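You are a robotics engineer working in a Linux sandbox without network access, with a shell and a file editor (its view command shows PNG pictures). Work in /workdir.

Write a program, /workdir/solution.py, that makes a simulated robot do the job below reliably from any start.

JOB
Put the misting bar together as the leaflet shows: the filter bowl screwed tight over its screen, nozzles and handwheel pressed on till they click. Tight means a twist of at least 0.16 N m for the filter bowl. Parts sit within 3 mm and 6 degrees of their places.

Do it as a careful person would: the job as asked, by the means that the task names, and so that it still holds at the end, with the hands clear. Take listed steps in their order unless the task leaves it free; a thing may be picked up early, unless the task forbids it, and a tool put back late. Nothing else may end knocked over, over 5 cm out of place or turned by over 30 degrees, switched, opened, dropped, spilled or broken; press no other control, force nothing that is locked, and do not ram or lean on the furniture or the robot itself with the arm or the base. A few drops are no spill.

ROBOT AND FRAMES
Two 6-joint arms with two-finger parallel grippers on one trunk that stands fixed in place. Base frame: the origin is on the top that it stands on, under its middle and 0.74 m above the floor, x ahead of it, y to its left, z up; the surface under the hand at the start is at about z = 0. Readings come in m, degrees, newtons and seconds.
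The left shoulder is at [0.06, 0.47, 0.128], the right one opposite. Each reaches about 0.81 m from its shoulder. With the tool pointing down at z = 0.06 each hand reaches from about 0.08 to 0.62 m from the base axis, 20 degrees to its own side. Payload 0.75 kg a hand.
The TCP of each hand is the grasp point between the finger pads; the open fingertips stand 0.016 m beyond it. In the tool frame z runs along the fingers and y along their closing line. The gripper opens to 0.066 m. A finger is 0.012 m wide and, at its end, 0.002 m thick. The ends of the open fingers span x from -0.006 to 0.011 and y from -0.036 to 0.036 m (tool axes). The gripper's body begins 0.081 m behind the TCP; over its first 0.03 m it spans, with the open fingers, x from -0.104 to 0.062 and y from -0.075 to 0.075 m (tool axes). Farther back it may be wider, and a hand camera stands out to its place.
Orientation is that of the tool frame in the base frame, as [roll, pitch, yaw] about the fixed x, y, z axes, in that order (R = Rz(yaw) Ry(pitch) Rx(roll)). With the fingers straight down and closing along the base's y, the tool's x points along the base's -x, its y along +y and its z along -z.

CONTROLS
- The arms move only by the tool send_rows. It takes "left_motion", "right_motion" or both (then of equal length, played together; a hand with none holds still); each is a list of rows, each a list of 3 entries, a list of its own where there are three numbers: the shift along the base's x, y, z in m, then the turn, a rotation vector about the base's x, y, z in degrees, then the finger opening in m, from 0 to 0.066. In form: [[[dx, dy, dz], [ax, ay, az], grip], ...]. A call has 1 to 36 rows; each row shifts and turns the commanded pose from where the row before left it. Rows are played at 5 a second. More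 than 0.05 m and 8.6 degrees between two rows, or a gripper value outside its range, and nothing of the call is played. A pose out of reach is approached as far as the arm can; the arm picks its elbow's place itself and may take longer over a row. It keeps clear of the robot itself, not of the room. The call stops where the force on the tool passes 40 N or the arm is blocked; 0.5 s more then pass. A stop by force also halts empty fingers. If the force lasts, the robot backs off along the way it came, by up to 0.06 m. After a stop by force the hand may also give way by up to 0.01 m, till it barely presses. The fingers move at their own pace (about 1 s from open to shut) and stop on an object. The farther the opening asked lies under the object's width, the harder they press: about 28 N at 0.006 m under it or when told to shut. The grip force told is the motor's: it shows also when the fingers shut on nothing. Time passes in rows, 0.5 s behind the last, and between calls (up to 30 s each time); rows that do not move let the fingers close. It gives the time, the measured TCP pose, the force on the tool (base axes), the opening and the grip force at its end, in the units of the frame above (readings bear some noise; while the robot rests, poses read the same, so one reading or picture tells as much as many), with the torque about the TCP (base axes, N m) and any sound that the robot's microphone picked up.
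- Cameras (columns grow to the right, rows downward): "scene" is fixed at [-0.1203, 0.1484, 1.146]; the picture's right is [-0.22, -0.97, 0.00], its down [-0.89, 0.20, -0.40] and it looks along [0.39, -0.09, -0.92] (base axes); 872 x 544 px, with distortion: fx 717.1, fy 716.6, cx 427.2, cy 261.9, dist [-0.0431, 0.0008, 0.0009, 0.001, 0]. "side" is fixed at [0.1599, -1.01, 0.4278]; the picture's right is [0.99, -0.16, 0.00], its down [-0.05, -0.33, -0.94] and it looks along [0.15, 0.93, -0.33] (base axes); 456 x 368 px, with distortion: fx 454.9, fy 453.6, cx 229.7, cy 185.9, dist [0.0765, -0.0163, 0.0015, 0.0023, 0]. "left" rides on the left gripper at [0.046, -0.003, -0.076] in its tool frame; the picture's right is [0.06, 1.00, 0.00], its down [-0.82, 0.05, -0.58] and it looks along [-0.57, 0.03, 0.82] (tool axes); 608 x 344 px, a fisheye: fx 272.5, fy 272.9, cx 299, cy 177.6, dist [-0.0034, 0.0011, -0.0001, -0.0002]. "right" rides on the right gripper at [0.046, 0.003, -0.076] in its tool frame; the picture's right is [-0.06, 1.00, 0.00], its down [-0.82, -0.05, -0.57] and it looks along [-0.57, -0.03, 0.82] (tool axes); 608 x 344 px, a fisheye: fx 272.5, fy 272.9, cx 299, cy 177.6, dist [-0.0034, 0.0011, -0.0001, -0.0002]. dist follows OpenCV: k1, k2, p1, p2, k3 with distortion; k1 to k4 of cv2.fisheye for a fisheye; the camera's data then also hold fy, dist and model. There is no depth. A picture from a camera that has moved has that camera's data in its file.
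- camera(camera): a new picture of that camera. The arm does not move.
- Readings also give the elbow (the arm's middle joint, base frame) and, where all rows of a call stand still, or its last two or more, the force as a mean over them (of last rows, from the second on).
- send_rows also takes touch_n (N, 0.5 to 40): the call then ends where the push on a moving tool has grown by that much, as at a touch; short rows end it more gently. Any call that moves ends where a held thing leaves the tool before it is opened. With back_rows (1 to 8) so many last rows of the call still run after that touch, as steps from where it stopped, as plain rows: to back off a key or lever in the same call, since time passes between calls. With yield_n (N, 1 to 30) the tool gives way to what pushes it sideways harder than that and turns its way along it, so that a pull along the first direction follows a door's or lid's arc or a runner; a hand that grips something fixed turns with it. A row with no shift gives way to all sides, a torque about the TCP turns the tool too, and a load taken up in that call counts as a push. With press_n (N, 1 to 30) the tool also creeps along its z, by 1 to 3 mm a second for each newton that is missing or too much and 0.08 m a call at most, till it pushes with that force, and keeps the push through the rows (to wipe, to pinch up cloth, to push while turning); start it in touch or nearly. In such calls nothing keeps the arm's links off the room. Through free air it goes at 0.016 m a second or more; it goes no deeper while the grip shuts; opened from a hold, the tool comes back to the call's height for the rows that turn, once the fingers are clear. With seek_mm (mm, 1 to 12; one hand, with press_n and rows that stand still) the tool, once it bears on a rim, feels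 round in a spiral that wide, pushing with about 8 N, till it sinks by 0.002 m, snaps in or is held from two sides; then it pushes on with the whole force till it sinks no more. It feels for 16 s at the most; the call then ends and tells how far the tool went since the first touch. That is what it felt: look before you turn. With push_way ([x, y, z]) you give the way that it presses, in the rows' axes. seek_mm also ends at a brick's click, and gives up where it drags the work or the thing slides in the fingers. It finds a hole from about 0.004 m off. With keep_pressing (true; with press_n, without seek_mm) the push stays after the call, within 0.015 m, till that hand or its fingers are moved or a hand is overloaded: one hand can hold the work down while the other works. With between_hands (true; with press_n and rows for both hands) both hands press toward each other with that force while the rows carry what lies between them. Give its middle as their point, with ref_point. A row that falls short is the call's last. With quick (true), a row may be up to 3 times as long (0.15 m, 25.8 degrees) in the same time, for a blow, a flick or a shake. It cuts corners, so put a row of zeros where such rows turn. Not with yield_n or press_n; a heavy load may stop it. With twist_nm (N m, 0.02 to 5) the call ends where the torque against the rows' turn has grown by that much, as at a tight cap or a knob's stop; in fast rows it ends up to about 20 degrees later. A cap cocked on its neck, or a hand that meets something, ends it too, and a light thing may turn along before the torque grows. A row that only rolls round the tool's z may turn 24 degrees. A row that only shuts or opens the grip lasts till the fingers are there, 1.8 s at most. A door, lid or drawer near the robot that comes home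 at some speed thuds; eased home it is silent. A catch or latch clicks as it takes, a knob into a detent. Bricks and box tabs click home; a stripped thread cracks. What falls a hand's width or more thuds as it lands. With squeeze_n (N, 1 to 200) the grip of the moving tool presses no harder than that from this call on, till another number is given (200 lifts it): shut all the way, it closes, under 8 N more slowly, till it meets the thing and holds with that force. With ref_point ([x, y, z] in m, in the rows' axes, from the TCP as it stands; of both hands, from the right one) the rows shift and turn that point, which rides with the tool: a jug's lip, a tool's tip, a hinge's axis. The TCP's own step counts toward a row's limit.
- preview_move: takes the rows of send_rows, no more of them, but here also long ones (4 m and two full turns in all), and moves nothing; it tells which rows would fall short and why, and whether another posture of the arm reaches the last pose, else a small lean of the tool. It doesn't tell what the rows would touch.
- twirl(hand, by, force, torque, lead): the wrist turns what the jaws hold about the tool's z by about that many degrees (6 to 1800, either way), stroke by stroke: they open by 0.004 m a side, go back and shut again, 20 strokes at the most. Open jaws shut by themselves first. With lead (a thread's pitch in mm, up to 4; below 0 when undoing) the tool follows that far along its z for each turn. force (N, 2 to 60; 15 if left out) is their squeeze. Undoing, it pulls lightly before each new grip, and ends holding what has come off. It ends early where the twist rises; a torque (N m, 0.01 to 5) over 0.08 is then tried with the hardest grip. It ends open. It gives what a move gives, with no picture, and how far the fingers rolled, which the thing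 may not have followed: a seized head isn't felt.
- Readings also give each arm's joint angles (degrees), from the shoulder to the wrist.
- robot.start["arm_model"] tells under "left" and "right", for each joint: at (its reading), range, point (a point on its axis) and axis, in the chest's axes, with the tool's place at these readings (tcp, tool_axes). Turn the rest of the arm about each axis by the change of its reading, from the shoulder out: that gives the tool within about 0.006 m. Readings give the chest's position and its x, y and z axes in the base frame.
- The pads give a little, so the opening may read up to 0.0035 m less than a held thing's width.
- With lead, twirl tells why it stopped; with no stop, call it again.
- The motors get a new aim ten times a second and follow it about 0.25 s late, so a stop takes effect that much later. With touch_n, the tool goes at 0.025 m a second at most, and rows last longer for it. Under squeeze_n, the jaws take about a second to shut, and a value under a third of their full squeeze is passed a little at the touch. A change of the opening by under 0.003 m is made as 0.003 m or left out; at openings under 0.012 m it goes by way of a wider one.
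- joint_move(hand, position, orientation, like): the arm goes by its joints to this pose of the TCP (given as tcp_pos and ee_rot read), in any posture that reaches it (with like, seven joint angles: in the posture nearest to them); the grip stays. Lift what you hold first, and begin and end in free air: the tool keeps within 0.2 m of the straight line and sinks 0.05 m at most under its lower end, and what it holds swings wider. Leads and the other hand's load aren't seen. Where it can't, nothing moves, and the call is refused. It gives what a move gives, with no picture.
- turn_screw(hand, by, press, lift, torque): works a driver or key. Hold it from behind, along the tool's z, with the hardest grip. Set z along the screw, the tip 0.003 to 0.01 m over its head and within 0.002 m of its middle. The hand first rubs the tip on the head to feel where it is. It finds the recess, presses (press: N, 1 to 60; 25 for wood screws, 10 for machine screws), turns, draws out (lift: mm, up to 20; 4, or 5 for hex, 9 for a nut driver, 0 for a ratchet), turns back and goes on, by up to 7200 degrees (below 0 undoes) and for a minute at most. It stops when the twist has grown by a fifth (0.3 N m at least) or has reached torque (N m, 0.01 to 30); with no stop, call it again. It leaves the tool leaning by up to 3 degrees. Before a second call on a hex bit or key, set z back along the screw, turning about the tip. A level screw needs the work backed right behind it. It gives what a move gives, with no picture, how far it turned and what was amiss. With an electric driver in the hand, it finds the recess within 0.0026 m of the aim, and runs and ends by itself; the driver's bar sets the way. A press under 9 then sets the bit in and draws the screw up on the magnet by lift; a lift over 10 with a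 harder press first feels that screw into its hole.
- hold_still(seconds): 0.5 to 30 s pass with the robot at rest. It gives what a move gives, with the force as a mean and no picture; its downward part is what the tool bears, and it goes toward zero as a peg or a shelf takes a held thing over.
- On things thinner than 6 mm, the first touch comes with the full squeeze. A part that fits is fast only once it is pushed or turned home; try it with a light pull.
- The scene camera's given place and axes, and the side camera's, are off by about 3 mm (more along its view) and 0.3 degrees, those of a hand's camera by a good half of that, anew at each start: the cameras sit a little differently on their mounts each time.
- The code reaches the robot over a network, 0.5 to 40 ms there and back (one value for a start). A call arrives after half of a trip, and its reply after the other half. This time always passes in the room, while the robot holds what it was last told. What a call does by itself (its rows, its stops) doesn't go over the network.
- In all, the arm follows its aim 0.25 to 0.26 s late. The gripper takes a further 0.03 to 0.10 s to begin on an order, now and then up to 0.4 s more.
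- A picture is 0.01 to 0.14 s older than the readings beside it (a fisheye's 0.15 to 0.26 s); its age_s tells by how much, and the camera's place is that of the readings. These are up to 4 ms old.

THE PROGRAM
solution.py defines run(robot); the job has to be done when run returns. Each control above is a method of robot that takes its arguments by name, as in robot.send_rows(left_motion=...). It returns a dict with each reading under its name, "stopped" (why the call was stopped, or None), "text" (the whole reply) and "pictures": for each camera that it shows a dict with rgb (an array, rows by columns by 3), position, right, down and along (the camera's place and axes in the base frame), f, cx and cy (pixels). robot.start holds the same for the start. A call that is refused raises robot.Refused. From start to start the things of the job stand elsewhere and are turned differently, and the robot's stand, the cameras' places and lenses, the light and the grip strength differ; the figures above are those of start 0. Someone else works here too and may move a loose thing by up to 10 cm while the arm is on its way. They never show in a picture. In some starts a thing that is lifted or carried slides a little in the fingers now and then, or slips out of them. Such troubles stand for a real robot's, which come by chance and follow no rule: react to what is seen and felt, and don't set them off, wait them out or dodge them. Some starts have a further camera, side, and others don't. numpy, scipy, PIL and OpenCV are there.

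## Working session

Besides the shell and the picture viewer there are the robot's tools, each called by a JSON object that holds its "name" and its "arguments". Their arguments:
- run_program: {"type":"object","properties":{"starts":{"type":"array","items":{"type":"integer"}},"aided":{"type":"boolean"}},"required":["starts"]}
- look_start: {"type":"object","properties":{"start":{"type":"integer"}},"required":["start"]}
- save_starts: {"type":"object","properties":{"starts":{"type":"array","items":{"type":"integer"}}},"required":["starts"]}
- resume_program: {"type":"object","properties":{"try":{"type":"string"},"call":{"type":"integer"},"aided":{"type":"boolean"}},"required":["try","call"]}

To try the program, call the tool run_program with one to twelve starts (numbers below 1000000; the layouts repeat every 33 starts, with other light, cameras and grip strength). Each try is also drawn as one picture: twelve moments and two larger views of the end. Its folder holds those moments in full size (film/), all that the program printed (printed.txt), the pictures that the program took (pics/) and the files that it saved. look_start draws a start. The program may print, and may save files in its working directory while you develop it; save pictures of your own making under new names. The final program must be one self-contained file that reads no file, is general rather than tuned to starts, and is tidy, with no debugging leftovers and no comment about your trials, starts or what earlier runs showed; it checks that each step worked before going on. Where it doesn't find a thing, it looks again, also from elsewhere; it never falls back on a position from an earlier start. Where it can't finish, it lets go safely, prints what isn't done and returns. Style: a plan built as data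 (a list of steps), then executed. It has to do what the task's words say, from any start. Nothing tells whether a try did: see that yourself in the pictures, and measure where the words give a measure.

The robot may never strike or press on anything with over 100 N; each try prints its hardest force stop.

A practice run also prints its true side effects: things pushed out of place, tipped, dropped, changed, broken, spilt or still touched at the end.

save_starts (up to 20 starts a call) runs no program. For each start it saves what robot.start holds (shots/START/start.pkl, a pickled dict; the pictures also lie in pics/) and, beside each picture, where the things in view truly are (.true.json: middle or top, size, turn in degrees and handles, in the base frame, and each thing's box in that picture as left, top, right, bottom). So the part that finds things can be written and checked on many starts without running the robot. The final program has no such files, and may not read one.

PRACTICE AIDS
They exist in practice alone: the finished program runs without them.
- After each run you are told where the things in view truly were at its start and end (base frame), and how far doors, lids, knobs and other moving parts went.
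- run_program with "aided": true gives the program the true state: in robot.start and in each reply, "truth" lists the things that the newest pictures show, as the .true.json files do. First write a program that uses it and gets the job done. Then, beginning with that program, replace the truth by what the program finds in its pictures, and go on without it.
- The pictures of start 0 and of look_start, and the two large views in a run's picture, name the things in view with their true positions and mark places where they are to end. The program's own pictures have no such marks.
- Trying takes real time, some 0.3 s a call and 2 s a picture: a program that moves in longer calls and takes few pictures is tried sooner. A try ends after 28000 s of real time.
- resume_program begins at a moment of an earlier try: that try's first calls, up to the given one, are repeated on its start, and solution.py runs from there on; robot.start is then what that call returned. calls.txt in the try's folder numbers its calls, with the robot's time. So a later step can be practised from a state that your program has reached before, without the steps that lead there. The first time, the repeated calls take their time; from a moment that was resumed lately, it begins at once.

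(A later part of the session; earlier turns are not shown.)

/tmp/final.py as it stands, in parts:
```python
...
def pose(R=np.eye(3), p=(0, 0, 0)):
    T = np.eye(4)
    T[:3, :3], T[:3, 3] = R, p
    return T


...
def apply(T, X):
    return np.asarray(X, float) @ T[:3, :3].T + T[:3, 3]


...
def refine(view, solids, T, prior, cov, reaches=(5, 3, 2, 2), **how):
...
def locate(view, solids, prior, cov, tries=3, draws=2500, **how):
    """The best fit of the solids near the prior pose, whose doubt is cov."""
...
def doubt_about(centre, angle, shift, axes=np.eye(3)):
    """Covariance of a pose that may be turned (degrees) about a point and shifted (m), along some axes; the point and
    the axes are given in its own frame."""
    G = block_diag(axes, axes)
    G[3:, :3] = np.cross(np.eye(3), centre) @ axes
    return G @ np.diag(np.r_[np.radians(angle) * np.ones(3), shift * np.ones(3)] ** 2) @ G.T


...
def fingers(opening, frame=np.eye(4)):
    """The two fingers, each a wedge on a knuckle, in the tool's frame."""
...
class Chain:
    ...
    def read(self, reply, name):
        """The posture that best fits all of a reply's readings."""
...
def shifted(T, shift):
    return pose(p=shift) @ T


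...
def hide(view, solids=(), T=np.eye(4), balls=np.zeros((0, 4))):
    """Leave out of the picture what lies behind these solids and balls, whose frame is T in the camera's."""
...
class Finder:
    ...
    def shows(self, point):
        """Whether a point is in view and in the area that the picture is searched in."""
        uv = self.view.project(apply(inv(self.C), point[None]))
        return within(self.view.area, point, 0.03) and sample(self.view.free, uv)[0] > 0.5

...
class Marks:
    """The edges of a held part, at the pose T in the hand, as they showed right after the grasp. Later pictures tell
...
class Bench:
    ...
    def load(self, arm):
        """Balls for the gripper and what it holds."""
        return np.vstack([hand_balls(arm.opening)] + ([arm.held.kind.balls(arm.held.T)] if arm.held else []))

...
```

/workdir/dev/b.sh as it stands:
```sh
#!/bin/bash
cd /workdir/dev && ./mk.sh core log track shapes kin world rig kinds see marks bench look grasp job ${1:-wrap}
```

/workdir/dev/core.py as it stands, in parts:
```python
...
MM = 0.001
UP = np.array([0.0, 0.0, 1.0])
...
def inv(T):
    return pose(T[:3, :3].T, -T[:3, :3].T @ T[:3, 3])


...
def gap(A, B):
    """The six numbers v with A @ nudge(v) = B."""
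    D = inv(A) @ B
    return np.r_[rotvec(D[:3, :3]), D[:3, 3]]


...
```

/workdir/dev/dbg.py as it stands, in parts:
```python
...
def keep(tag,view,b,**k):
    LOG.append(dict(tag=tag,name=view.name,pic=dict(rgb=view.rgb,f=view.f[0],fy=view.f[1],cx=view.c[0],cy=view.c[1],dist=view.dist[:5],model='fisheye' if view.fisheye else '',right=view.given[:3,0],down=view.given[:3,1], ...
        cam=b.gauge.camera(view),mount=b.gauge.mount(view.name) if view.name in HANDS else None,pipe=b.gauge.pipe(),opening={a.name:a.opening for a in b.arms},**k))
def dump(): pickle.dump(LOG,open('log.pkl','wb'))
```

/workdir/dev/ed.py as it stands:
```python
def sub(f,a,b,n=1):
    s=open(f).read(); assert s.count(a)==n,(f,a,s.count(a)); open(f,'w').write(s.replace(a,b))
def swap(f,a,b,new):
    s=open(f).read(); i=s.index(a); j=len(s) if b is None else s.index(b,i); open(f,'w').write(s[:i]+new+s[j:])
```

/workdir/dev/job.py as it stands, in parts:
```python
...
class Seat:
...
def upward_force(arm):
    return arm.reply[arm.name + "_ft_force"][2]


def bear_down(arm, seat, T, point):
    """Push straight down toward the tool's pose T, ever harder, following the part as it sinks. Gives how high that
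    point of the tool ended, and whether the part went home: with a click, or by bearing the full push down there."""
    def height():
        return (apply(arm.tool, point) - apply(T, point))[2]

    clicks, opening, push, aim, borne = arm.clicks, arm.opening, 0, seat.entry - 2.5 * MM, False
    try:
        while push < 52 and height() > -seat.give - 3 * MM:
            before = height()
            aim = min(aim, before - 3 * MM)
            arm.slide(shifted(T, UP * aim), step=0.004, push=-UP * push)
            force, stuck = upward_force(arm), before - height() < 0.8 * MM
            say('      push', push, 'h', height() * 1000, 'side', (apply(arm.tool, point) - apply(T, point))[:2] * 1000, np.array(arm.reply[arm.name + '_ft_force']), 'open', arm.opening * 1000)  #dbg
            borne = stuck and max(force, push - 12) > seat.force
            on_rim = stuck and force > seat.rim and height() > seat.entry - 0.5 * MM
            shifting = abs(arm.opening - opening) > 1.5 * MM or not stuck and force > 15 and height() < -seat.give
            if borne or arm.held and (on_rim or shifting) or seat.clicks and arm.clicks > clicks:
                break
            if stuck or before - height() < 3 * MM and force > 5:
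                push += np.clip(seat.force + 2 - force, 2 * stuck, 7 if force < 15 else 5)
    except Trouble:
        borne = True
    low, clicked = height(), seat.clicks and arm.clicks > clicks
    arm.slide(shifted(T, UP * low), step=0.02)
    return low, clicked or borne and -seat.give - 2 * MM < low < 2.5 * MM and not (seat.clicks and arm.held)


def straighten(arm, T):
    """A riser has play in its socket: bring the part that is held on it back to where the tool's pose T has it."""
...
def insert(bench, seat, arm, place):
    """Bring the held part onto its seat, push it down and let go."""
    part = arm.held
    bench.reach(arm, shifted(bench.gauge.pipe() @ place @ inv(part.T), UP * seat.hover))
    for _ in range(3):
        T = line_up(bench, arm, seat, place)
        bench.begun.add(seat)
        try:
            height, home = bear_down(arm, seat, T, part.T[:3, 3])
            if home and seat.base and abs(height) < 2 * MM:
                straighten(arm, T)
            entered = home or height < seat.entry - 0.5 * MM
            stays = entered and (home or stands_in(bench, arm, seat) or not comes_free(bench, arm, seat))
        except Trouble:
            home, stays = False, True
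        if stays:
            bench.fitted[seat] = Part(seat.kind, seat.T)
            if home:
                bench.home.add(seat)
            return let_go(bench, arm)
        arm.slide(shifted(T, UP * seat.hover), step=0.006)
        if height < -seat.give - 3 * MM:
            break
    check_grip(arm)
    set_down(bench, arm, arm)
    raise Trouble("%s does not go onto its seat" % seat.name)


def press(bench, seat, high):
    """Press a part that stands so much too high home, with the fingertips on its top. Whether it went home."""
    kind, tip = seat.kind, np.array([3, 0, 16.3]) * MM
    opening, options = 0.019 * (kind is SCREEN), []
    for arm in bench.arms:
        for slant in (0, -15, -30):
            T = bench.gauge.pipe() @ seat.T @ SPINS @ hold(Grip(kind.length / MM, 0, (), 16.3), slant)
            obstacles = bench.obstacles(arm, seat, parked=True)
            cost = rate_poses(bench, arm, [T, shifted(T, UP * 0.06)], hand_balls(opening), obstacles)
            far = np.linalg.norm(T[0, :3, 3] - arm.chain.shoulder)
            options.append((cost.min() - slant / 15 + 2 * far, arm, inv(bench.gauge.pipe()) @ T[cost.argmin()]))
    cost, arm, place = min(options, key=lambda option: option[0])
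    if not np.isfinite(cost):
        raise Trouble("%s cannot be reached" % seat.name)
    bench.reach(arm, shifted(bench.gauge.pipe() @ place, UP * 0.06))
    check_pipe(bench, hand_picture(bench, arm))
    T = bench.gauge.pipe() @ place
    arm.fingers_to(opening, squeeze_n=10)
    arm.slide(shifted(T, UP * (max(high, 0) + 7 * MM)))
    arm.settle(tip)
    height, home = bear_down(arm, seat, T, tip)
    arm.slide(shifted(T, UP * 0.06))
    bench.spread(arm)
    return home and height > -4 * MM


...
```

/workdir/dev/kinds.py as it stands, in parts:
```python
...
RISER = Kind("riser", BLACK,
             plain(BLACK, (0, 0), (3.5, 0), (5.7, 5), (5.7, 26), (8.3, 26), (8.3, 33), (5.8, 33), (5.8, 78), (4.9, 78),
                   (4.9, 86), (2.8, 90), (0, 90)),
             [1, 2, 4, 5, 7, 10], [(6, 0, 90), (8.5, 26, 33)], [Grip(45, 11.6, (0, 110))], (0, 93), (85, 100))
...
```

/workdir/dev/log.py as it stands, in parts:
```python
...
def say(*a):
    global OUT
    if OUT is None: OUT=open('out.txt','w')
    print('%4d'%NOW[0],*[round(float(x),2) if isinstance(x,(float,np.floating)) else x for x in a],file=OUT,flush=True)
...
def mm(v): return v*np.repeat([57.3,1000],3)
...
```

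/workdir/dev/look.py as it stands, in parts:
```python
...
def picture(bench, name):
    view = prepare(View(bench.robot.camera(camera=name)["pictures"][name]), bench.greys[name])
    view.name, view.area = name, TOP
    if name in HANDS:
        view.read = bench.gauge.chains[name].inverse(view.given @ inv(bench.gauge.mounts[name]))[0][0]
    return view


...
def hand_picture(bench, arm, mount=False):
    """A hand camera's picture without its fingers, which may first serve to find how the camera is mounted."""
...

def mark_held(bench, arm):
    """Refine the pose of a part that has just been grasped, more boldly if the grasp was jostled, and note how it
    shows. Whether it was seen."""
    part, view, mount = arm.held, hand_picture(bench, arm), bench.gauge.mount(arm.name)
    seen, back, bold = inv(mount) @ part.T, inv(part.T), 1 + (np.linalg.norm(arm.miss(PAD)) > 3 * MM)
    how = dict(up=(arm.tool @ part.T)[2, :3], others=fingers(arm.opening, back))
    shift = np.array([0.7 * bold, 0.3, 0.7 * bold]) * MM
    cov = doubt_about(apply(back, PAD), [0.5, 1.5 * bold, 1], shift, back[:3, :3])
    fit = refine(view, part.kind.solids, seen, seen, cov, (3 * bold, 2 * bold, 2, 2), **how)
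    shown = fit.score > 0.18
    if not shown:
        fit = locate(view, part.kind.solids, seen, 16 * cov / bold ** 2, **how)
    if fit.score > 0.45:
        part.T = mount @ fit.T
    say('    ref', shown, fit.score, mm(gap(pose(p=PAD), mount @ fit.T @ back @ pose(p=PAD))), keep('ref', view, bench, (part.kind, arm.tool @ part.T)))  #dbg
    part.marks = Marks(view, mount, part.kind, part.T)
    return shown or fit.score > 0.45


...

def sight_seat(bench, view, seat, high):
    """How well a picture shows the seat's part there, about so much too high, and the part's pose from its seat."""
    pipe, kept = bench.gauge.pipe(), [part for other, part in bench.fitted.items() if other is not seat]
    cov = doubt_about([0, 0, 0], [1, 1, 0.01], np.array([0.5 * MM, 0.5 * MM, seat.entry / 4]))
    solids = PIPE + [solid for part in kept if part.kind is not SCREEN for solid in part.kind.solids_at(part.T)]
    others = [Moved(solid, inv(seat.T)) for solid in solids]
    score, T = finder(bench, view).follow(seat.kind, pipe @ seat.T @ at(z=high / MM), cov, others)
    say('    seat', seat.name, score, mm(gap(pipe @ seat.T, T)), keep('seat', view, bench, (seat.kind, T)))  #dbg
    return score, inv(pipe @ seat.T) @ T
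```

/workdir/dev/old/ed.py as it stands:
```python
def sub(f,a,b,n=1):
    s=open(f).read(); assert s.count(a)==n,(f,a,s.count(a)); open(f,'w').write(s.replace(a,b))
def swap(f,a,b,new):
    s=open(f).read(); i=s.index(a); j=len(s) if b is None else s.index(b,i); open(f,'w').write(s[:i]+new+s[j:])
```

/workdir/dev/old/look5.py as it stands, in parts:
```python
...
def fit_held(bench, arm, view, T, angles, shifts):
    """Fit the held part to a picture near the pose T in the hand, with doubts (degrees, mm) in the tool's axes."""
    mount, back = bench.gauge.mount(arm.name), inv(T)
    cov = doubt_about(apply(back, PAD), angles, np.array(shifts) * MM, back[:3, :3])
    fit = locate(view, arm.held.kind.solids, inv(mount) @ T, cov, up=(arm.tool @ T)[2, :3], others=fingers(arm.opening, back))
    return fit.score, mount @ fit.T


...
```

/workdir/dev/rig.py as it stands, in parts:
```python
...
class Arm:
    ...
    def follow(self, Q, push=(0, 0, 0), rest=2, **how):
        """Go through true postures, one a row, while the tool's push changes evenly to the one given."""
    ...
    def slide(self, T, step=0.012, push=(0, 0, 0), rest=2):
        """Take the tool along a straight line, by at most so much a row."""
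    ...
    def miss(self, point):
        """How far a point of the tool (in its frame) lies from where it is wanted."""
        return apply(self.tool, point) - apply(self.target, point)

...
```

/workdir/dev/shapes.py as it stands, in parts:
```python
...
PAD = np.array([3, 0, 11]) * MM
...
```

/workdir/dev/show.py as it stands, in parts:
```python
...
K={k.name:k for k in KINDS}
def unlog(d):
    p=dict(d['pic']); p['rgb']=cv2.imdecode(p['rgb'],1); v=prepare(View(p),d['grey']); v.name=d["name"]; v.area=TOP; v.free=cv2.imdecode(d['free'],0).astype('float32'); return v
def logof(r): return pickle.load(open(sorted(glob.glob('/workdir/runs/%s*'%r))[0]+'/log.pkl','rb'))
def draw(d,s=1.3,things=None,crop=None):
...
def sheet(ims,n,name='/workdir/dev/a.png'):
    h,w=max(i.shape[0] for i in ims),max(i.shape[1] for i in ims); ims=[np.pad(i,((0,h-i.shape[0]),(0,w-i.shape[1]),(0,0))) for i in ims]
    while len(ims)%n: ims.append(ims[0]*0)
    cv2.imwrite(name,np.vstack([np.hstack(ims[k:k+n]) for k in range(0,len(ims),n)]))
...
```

```bash
cd /workdir/dev && cat > t_second.py <<'E'
from show import *
out=[]
for f in sorted(sum((glob.glob('/workdir/runs/%s_*/log.pkl'%r) for r in sys.argv[2:]),[])):
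    L=pickle.load(open(f,'rb')); name=f.split('/')[-2]
    for i,d in enumerate(L):
        if d['tag']!='held' or d.get('mount') is None: continue
        kind=K[d['things'][0][0]]
        if kind is RISER: continue
        v=unlog(d); T=d['things'][0][1]; seen=inv(d['cam'])@T; PT=d['mount']@seen; back=inv(PT)
        how=dict(up=T[2,:3],others=fingers(d['opening'][d['name']],back))
        cov = doubt_about(apply(back, PAD), [0.5, 1.5, 1], np.array([0.7, 0.3, 0.7]) * MM, back[:3, :3])
        a=refine(v,kind.solids,seen,seen,cov,(3,2,2,2),**how)
        cov = doubt_about(apply(back, PAD), [0.5, 8, 1], np.array([3, 0.4, 3]) * MM, back[:3, :3])
        b=locate(v,kind.solids,seen,cov,**how)
        foot=(back@d['mount']@b.T)[:3,3]*1000
        out.append((name,i,kind.name,a.score,b.score,mm(gap(pose(p=PAD), d['mount'] @ b.T @ back @ pose(p=PAD))),foot,d['cam']@b.T))
pickle.dump(out,open('/tmp/sec_%s.pkl'%sys.argv[1],'wb'))
E
export OMP_NUM_THREADS=1 OPENBLAS_NUM_THREADS=1; (python3 t_second.py a 036 & python3 t_second.py b 024 026 028 029 032; wait); python3 - <<'E'
import pickle, numpy as np
np.set_printoptions(precision=1,suppress=True)
O=pickle.load(open('/tmp/sec_a.pkl','rb'))+pickle.load(open('/tmp/sec_b.pkl','rb'))
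for k in ('nozzle','handwheel','filter screen','filter bowl'):
    S=[o for o in O if o[2]==k]
    print(k,len(S),'a',np.percentile([o[3] for o in S],[5,25,50,75])*100,'foot',np.percentile([np.hypot(*o[6][:2]) for o in S],[25,50,75,95]))
    for o in S:
        if o[4]>o[3]+0.1: print('  ',o[0],o[1],'%.2f -> %.2f'%o[3:5],o[5],o[6])
E
```

```text
nozzle 143 a [46.  55.9 69.3 78.2] foot [0.2 0.4 0.9 3.7]
   036_start173 43 0.56 -> 0.78 [ 0.   4.6 -0.5  1.2 -0.3 -3.7] [-4.4 -0.4 -0.4]
   036_start174 86 0.38 -> 0.52 [ 0.   6.4 -0.1 -1.  -0.1  1.9] [ 0.7 -0.1 -0.8]
   036_start174 102 0.71 -> 0.84 [-0.2 -0.5 -0.4 -1.6  0.2  3.6] [-0.3 -0.3 -3.9]
   036_start174 104 0.67 -> 0.84 [-0.5 -0.5 -0.7 -2.3  0.3  4.3] [-0.7 -0.4 -4.8]
   036_start195 110 0.18 -> 0.41 [ 0.1  4.7  0.6 -0.7  0.2 -0.6] [-0.2 -0.1 -0. ]
   036_start195 113 0.11 -> 0.35 [  0.7 -28.2   2.5 -13.8  -0.9  -2.5] [-15.2   4.   -7. ]
   024_start48 77 0.51 -> 0.78 [ 0.1 26.4  0.9 -3.5  0.1  0.4] [ 2.2 -0.  -2. ]
   024_start48 100 0.52 -> 0.66 [-0.  -0.7 -0.3 -2.2  0.   3.2] [3.3 0.6 2.3]
   026_start66 92 0.51 -> 0.78 [ 0.  -7.1 -0.4 -5.7  0.1  8.5] [10.8 -0.   3.1]
   029_start34 81 0.40 -> 0.59 [ 0.3 -1.7  0.8 -2.5 -0.   1.3] [-1.2  0.1 -2.5]
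   029_start34 83 0.56 -> 0.79 [ 0.5  3.   1.4 -0.3  0.1  1.7] [ 0.8 -0.1 -1.6]
   029_start34 89 0.58 -> 0.80 [ 0.5  3.   1.4 -0.7 -0.2  2.6] [ 1.   0.2 -2.6]
handwheel 33 a [48.5 57.5 59.9 63.7] foot [0.9 2.  3.2 4.2]
filter screen 35 a [44.1 50.3 51.6 55.7] foot [15.1 15.6 16.2 17.1]
   036_start174 31 0.43 -> 0.57 [  0.2 -17.4   0.    0.9   0.   -1.1] [13.2 -7.8  3.4]
   036_start190 24 0.44 -> 0.56 [ -0.1 -19.2  -0.    1.    0.3   0.2] [14.5 -8.   3.3]
   036_start195 24 0.43 -> 0.53 [ -0.2 -19.7  -0.1   0.8   0.4   0.3] [ 13.4 -10.4   3.2]
   032_start105 24 0.45 -> 0.55 [  0.3 -18.8   0.    1.4  -0.6  -0.2] [13.5 -8.7  3.5]
filter bowl 37 a [16.2 46.2 55.5 59.6] foot [0.2 0.4 0.5 4.7]
   036_start195 33 0.07 -> 0.52 [-0.3 11.4 -0.1 -5.   0.3 11.6] [ -4.3   2.1 -10.4]
   036_start195 37 0.39 -> 0.58 [-0.2 11.8 -0.1 -5.4  0.1 11.5] [ -4.3   1.8 -10.3]
   036_start195 39 0.31 -> 0.60 [-0.2 11.3 -0.1 -6.1  0.3 12. ] [ -4.8   2.2 -11.5]
   036_start195 41 0.30 -> 0.54 [-0.4 10.8 -0.4 -5.7  0.1  9.9] [-4.2  1.9 -9.5]
   036_start195 43 0.04 -> 0.55 [-0.6  2.2 -0.5 -4.9  0.3 14.7] [ -0.1   0.7 -15.3]
   036_start195 45 0.19 -> 0.52 [-0.4  2.3 -0.4 -4.6 -0.1 14.5] [ -0.5   0.3 -15.1]
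   036_start195 47 0.18 -> 0.54 [-0.1  2.1 -0.1 -3.4  0.1  6.1] [ 0.2  0.1 -6.7]
```

```bash
cd /workdir/dev && python3 - <<'E'
import pickle, numpy as np
np.set_printoptions(precision=1,suppress=True)
O=pickle.load(open('/tmp/sec_a.pkl','rb'))+pickle.load(open('/tmp/sec_b.pkl','rb'))
for o in sorted(O,key=lambda o:o[3])[:22]: print('  ',o[0],o[1],o[2],'%.2f -> %.2f'%o[3:5],o[5])
E
python3 - <<'E'
import sys; sys.path.insert(0,'/workdir/dev')
from show import *
O=pickle.load(open('/tmp/sec_a.pkl','rb'))
L=logof('036_start195'); ims=[draw(L[32],1.28),draw(L[33],1.28)]
o=[o for o in O if o[0]=='036_start195' and o[1]==33][0]
ims+=[draw(L[33],1.28,things=[(o[2],o[7])])]
sheet([i[:,130:650] for i in ims],3)
E
```

```text
   036_start195 43 filter bowl 0.04 -> 0.55 [-0.6  2.2 -0.5 -4.9  0.3 14.7]
   036_start195 33 filter bowl 0.07 -> 0.52 [-0.3 11.4 -0.1 -5.   0.3 11.6]
   036_start195 113 nozzle 0.11 -> 0.35 [  0.7 -28.2   2.5 -13.8  -0.9  -2.5]
   036_start195 110 nozzle 0.18 -> 0.41 [ 0.1  4.7  0.6 -0.7  0.2 -0.6]
   036_start195 47 filter bowl 0.18 -> 0.54 [-0.1  2.1 -0.1 -3.4  0.1  6.1]
   036_start195 45 filter bowl 0.19 -> 0.52 [-0.4  2.3 -0.4 -4.6 -0.1 14.5]
   036_start195 41 filter bowl 0.30 -> 0.54 [-0.4 10.8 -0.4 -5.7  0.1  9.9]
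   036_start195 39 filter bowl 0.31 -> 0.60 [-0.2 11.3 -0.1 -6.1  0.3 12. ]
   024_start48 17 handwheel 0.37 -> 0.38 [ 0.  -0.5 -0.  -0.5  0.3  0.7]
   036_start174 86 nozzle 0.38 -> 0.52 [ 0.   6.4 -0.1 -1.  -0.1  1.9]
   036_start195 37 filter bowl 0.39 -> 0.58 [-0.2 11.8 -0.1 -5.4  0.1 11.5]
   029_start34 81 nozzle 0.40 -> 0.59 [ 0.3 -1.7  0.8 -2.5 -0.   1.3]
   036_start195 24 filter screen 0.43 -> 0.53 [ -0.2 -19.7  -0.1   0.8   0.4   0.3]
   036_start174 31 filter screen 0.43 -> 0.57 [  0.2 -17.4   0.    0.9   0.   -1.1]
   024_start51 35 filter bowl 0.44 -> 0.43 [ 0.2 -2.3  0.   1.5 -0.1 -1. ]
   036_start190 24 filter screen 0.44 -> 0.56 [ -0.1 -19.2  -0.    1.    0.3   0.2]
   032_start105 24 filter screen 0.45 -> 0.55 [  0.3 -18.8   0.    1.4  -0.6  -0.2]
   032_start117 94 nozzle 0.45 -> 0.38 [ 0.2  9.1  0.6  2.2 -0.   1. ]
   024_start34 95 nozzle 0.45 -> 0.46 [ 0.   1.2  0.  -0.2 -0.  -0.2]
   024_start49 31 filter bowl 0.45 -> 0.50 [ 0.  -0.3  0.   0.1 -0.1  2.3]
   036_start187 89 nozzle 0.45 -> 0.49 [ 0.  -8.5  0.2 -1.4  0.1 -1.5]
   024_start51 103 nozzle 0.46 -> 0.47 [ 0.  -5.7 -0.  -3.9 -0.3  5.6]
```

View /workdir/dev/a.png

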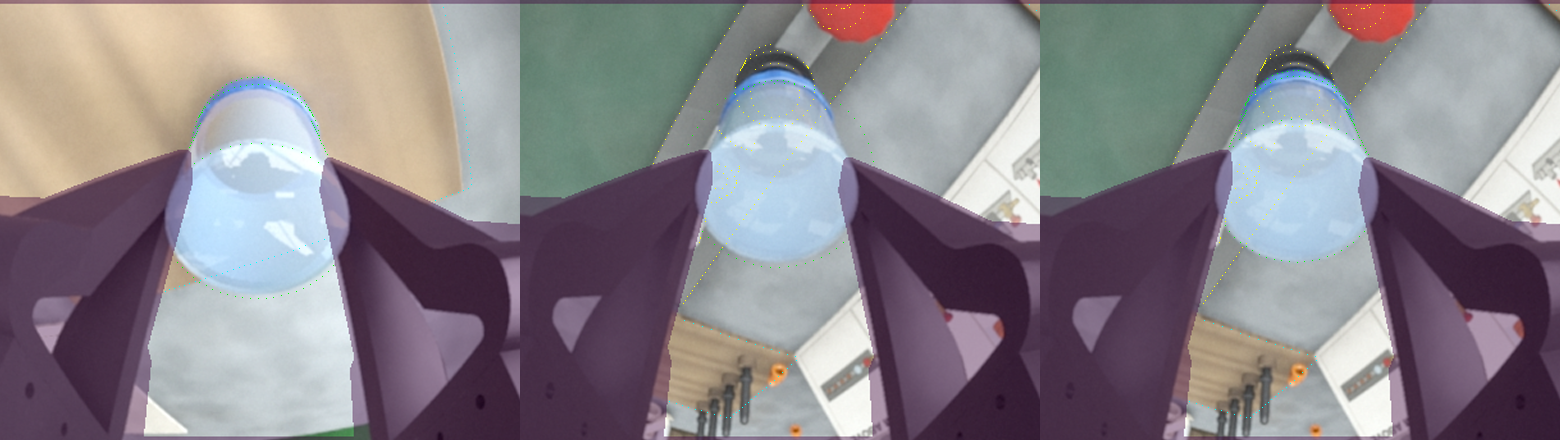

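```bash
cd /workdir/dev && sed -e 's/if kind is RISER: continue/if kind is not RISER and "195" not in name: continue/' -e 's/cov = doubt_about(apply(back, PAD), \[0.5, 8, 1\].*/cov=16*cov/' t_second.py > t_second2.py && export OMP_NUM_THREADS=1 OPENBLAS_NUM_THREADS=1; (python3 t_second2.py c 036 & python3 t_second2.py d 024 026 028 029 032; wait); python3 - <<'E'
import pickle, numpy as np
np.set_printoptions(precision=1,suppress=True)
O=pickle.load(open('/tmp/sec_c.pkl','rb'))+pickle.load(open('/tmp/sec_d.pkl','rb'))
R=[o for o in O if o[2]=='riser']
print(len(R),np.percentile([o[3] for o in R],[0,5,25,50,75])*100)
for o in sorted(O,key=lambda o:o[3])[:22]: print('  ',o[0],o[1],o[2],'%.2f -> %.2f'%o[3:5],o[5])
E
```

```text
119 [30.4 38.5 44.2 49.7 53.2]
   036_start195 43 filter bowl 0.04 -> 0.53 [-0.3  2.2 -1.7 -4.8  0.3 14.6]
   036_start195 33 filter bowl 0.07 -> 0.33 [-0.1  3.8 -0.3  0.9 -0.2  2.6]
   036_start195 113 nozzle 0.11 -> 0.43 [  1.3 -22.5   5.  -10.8  -0.6  -6.3]
   036_start195 110 nozzle 0.18 -> 0.43 [ 0.6  3.3  2.5 -1.2 -0.4 -0.3]
   036_start195 47 filter bowl 0.18 -> 0.54 [-0.3  2.2 -0.  -3.3  0.1  6.1]
   036_start195 45 filter bowl 0.19 -> 0.52 [-0.7  2.3  0.1 -4.5 -0.1 14.4]
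   036_start195 41 filter bowl 0.30 -> 0.60 [-0.9 10.8  0.4 -5.7  0.1 10.1]
   024_start51 66 riser 0.30 -> 0.53 [-0.4 -3.   0.   4.5  0.2 -4.9]
   036_start195 39 filter bowl 0.31 -> 0.53 [ 0.6  2.6  1.4 -1.5  0.4  3.5]
   032_start110 82 riser 0.34 -> 0.50 [-0.3  1.2  0.1  6.6  0.8 -3.1]
   036_start189 74 riser 0.34 -> 0.50 [-1.2  6.3  0.  -3.  -0.9  4.9]
   032_start117 58 riser 0.37 -> 0.48 [ 0.8  3.3  0.1  6.5  0.7 -3.2]
   036_start173 64 riser 0.38 -> 0.52 [ 0.1 10.9 -0.5 -2.4  0.3  6.9]
   029_start67 69 riser 0.38 -> 0.45 [-0.6 -3.1 -0.1  1.2 -0.1 -4.7]
   024_start51 57 riser 0.38 -> 0.51 [-0.7  1.6 -0.1  5.7  0.1 -4.1]
   024_start43 55 riser 0.39 -> 0.47 [-0.1  6.9 -0.2  2.1 -0.3 -0.3]
   036_start190 53 riser 0.39 -> 0.48 [ 0.4 14.1 -0.3 -2.7 -0.   3.2]
   036_start195 37 filter bowl 0.39 -> 0.41 [0.5 3.7 0.4 0.6 0.1 4.1]
   029_start34 70 riser 0.40 -> 0.48 [-1.1  3.9  0.   5.9  1.1 -3.4]
   036_start134 61 riser 0.41 -> 0.49 [-0.8  2.2 -0.1  4.8 -0.3 -1.9]
   036_start170 72 riser 0.41 -> 0.53 [ 0.4  1.7  0.1  5.6 -0.2 -4.1]
   036_start134 76 riser 0.41 -> 0.47 [ 0.3  1.9  0.1  5.5 -0.5 -2.8]
```

```bash
cd /workdir/dev && cp look.py old/look_b.py && python3 - <<'E'
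from ed import *
s=open('look.py').read()
a=s.index('def mark_held'); b=s.index('def sight_seat')
s=s[:a]+'''def fit_held(bench, arm, view, least, bold=1):
    """Whether the held part's outline scores enough where it is supposed to be, and its fit there or else farther off."""
    part = arm.held
    seen, back = inv(bench.gauge.mount(arm.name)) @ part.T, inv(part.T)
    how = dict(up=(arm.tool @ part.T)[2, :3], others=fingers(arm.opening, back))
    shift = np.array([0.7 * bold, 0.3, 0.7 * bold]) * MM
    cov = doubt_about(apply(back, PAD), [0.5, 1.5 * bold, 1], shift, back[:3, :3])
    fit = refine(view, part.kind.solids, seen, seen, cov, (3 * bold, 2 * bold, 2, 2), **how)
    if fit.score > least:
        return True, fit
    return False, locate(view, part.kind.solids, seen, 16 * cov / bold ** 2, **how)


def mark_held(bench, arm):
    """Refine the pose of a part that has just been grasped, more boldly if the grasp was jostled, and note how it
    shows. Whether it was seen."""
    part, view, mount = arm.held, hand_picture(bench, arm), bench.gauge.mount(arm.name)
    shown, fit = fit_held(bench, arm, view, 0.18, 1 + (np.linalg.norm(arm.miss(PAD)) > 3 * MM))
    back = inv(part.T)  #dbg
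    if fit.score > 0.45:
        part.T = mount @ fit.T
    say('    ref', shown, fit.score, mm(gap(pose(p=PAD), mount @ fit.T @ back @ pose(p=PAD))), keep('ref', view, bench, (part.kind, arm.tool @ part.T)))  #dbg
    part.marks = Marks(view, mount, part.kind, part.T)
    return shown or fit.score > 0.45


def sight_held(bench, arm, view):
    """Follow the held part if it has slid between the pads, and leave it out of the picture. Whether its marks and
    its outline agree on where it is."""
    part, mount = arm.held, bench.gauge.mount(arm.name)
    T = part.marks.follow(view)
    moved = 'LOST' if T is None else 'SLID' if np.abs(T - part.T).max() > 1e-6 else ''  #dbg
    if T is not None:
        part.T = T
    shown, fit = fit_held(bench, arm, view, 0.22)
    if not shown and fit.score > 0.45:
        part.T = mount @ fit.T
        part.marks = Marks(view, mount, part.kind, part.T)
    say('    held', *getattr(part.marks, 'told', ()), moved, '' if shown else 'LOST outline', fit.score, keep('held', view, bench, (part.kind, arm.tool @ part.T)))  #dbg
    hide(view, part.kind.solids, inv(mount) @ part.T)
    return shown and T is not None


'''+s[b:]
open('look.py','w').write(s)
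sub('job.py','''    point of the tool ended, and whether the part went home: with a click, or by bearing the full push down there."""
''','''    point of the tool ended, whether the part went home (with a click, or by bearing the full push down there), and
    whether it sank freely past its seat instead."""
''')
sub('job.py','''    clicks, opening, push, aim, borne = arm.clicks, arm.opening, 0, seat.entry - 2.5 * MM, False
    try:
        while push < 52 and height() > -seat.give - 3 * MM:
''','''    clicks, opening, aim, bottom = arm.clicks, arm.opening, seat.entry - 2.5 * MM, -seat.give - 3 * MM
    push, borne = 0, False
    try:
        while push < 52 and height() > bottom:
''')
sub('job.py','''    low, clicked = height(), seat.clicks and arm.clicks > clicks
    arm.slide(shifted(T, UP * low), step=0.02)
    return low, clicked or borne and -seat.give - 2 * MM < low < 2.5 * MM and not (seat.clicks and arm.held)
''','''    low, clicked = height(), seat.clicks and arm.clicks > clicks
    home = clicked or borne and bottom + MM < low < 2.5 * MM and not (seat.clicks and arm.held)
    missed = low < bottom and upward_force(arm) < min(6, seat.force / 2) and not (borne or clicked)
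    arm.slide(shifted(T, UP * low), step=0.02)
    return low, home, missed
''')
sub('job.py','''            height, home = bear_down(arm, seat, T, part.T[:3, 3])
''','''            height, home, missed = bear_down(arm, seat, T, part.T[:3, 3])
''')
sub('job.py','''            entered = home or height < seat.entry - 0.5 * MM
''','''            entered = home or height < seat.entry - 0.5 * MM and not missed
''')
sub('job.py','''    height, home = bear_down(arm, seat, T, tip)
''','''    height, home, _ = bear_down(arm, seat, T, tip)
''')
E
cd ../runs; for f in 02[2-9]*/out.txt 032*/out.txt 036*/out.txt; do awk -v f=$f '/STEP/{s=$0} / push /&&!/STEP/{l=$0; h=$5; p=1; next} p&&!/heard|far /{p=0; lim=(s~/riser/)?-12:(s~/bowl/)?-8:-4.5; if(h<lim) print f, s, l}' $f; done | cut -c1-170
```

```text
022_start45/out.txt  724 STEP press nozzle 2 on 0 (real 799 s)  774       push 26.0 h -4.85 side [0.37 1.26] [ 1.3  0.9 21.7] open 18.6
029_start70/out.txt  731 STEP press nozzle 1 on 1 (real 928 s)  788       push 26.0 h -4.81 side [0.19 0.25] [-1.1  0.2 20.5] open 19.0
032_start117/out.txt  843 STEP press nozzle 4 on 0 (real 1053 s)  891       push 26.0 h -7.88 side [2.12 2.66] [ 0.6  1.1 18.8] open 18.9
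036_start187/out.txt  885 STEP press nozzle 3 on 0 (real 1579 s)  925       push 26.0 h -5.57 side [0.92 1.04] [ 1.6  0.8 20.4] open 18.7
036_start195/out.txt  899 STEP press nozzle 1 on 0 (real 1690 s)  950       push 26.0 h -4.91 side [0.17 0.74] [ 0.2  0.9 21.1] open 19.0
036_start195/out.txt  957 STEP press nozzle 2 on 0 (real 1780 s) 1015       push 7.0 h -15.35 side [ 7.62 -6.97] [ 1.9 -1.5  2.8] open 18.7
036_start195/out.txt  957 STEP press nozzle 2 on 0 (real 1780 s) 1068       push 0 h -7.45 side [ 0.28 -0.31] [-0.3  1.   1.5] open 0.0
036_start195/out.txt 1090 STEP press nozzle 2 on 1 (real 1992 s) 1166       push 26.0 h -8.27 side [-1.97  2.59] [ 0.4  0.3 18.3] open 19.0
```

```bash
cd /workdir/dev && python3 - <<'E'
from ed import *
sub('job.py','upward_force(arm) < min(6, seat.force / 2) and','upward_force(arm) < 5 and')
E
python3 final.py && ./b.sh && python3 -m py_compile ../solution.py && echo ok
```

```text
long 1655 122
undefined []
unused ['run']
unused attrs set()
in edges unused ['eye']
twice [] lines 2410
ok
```

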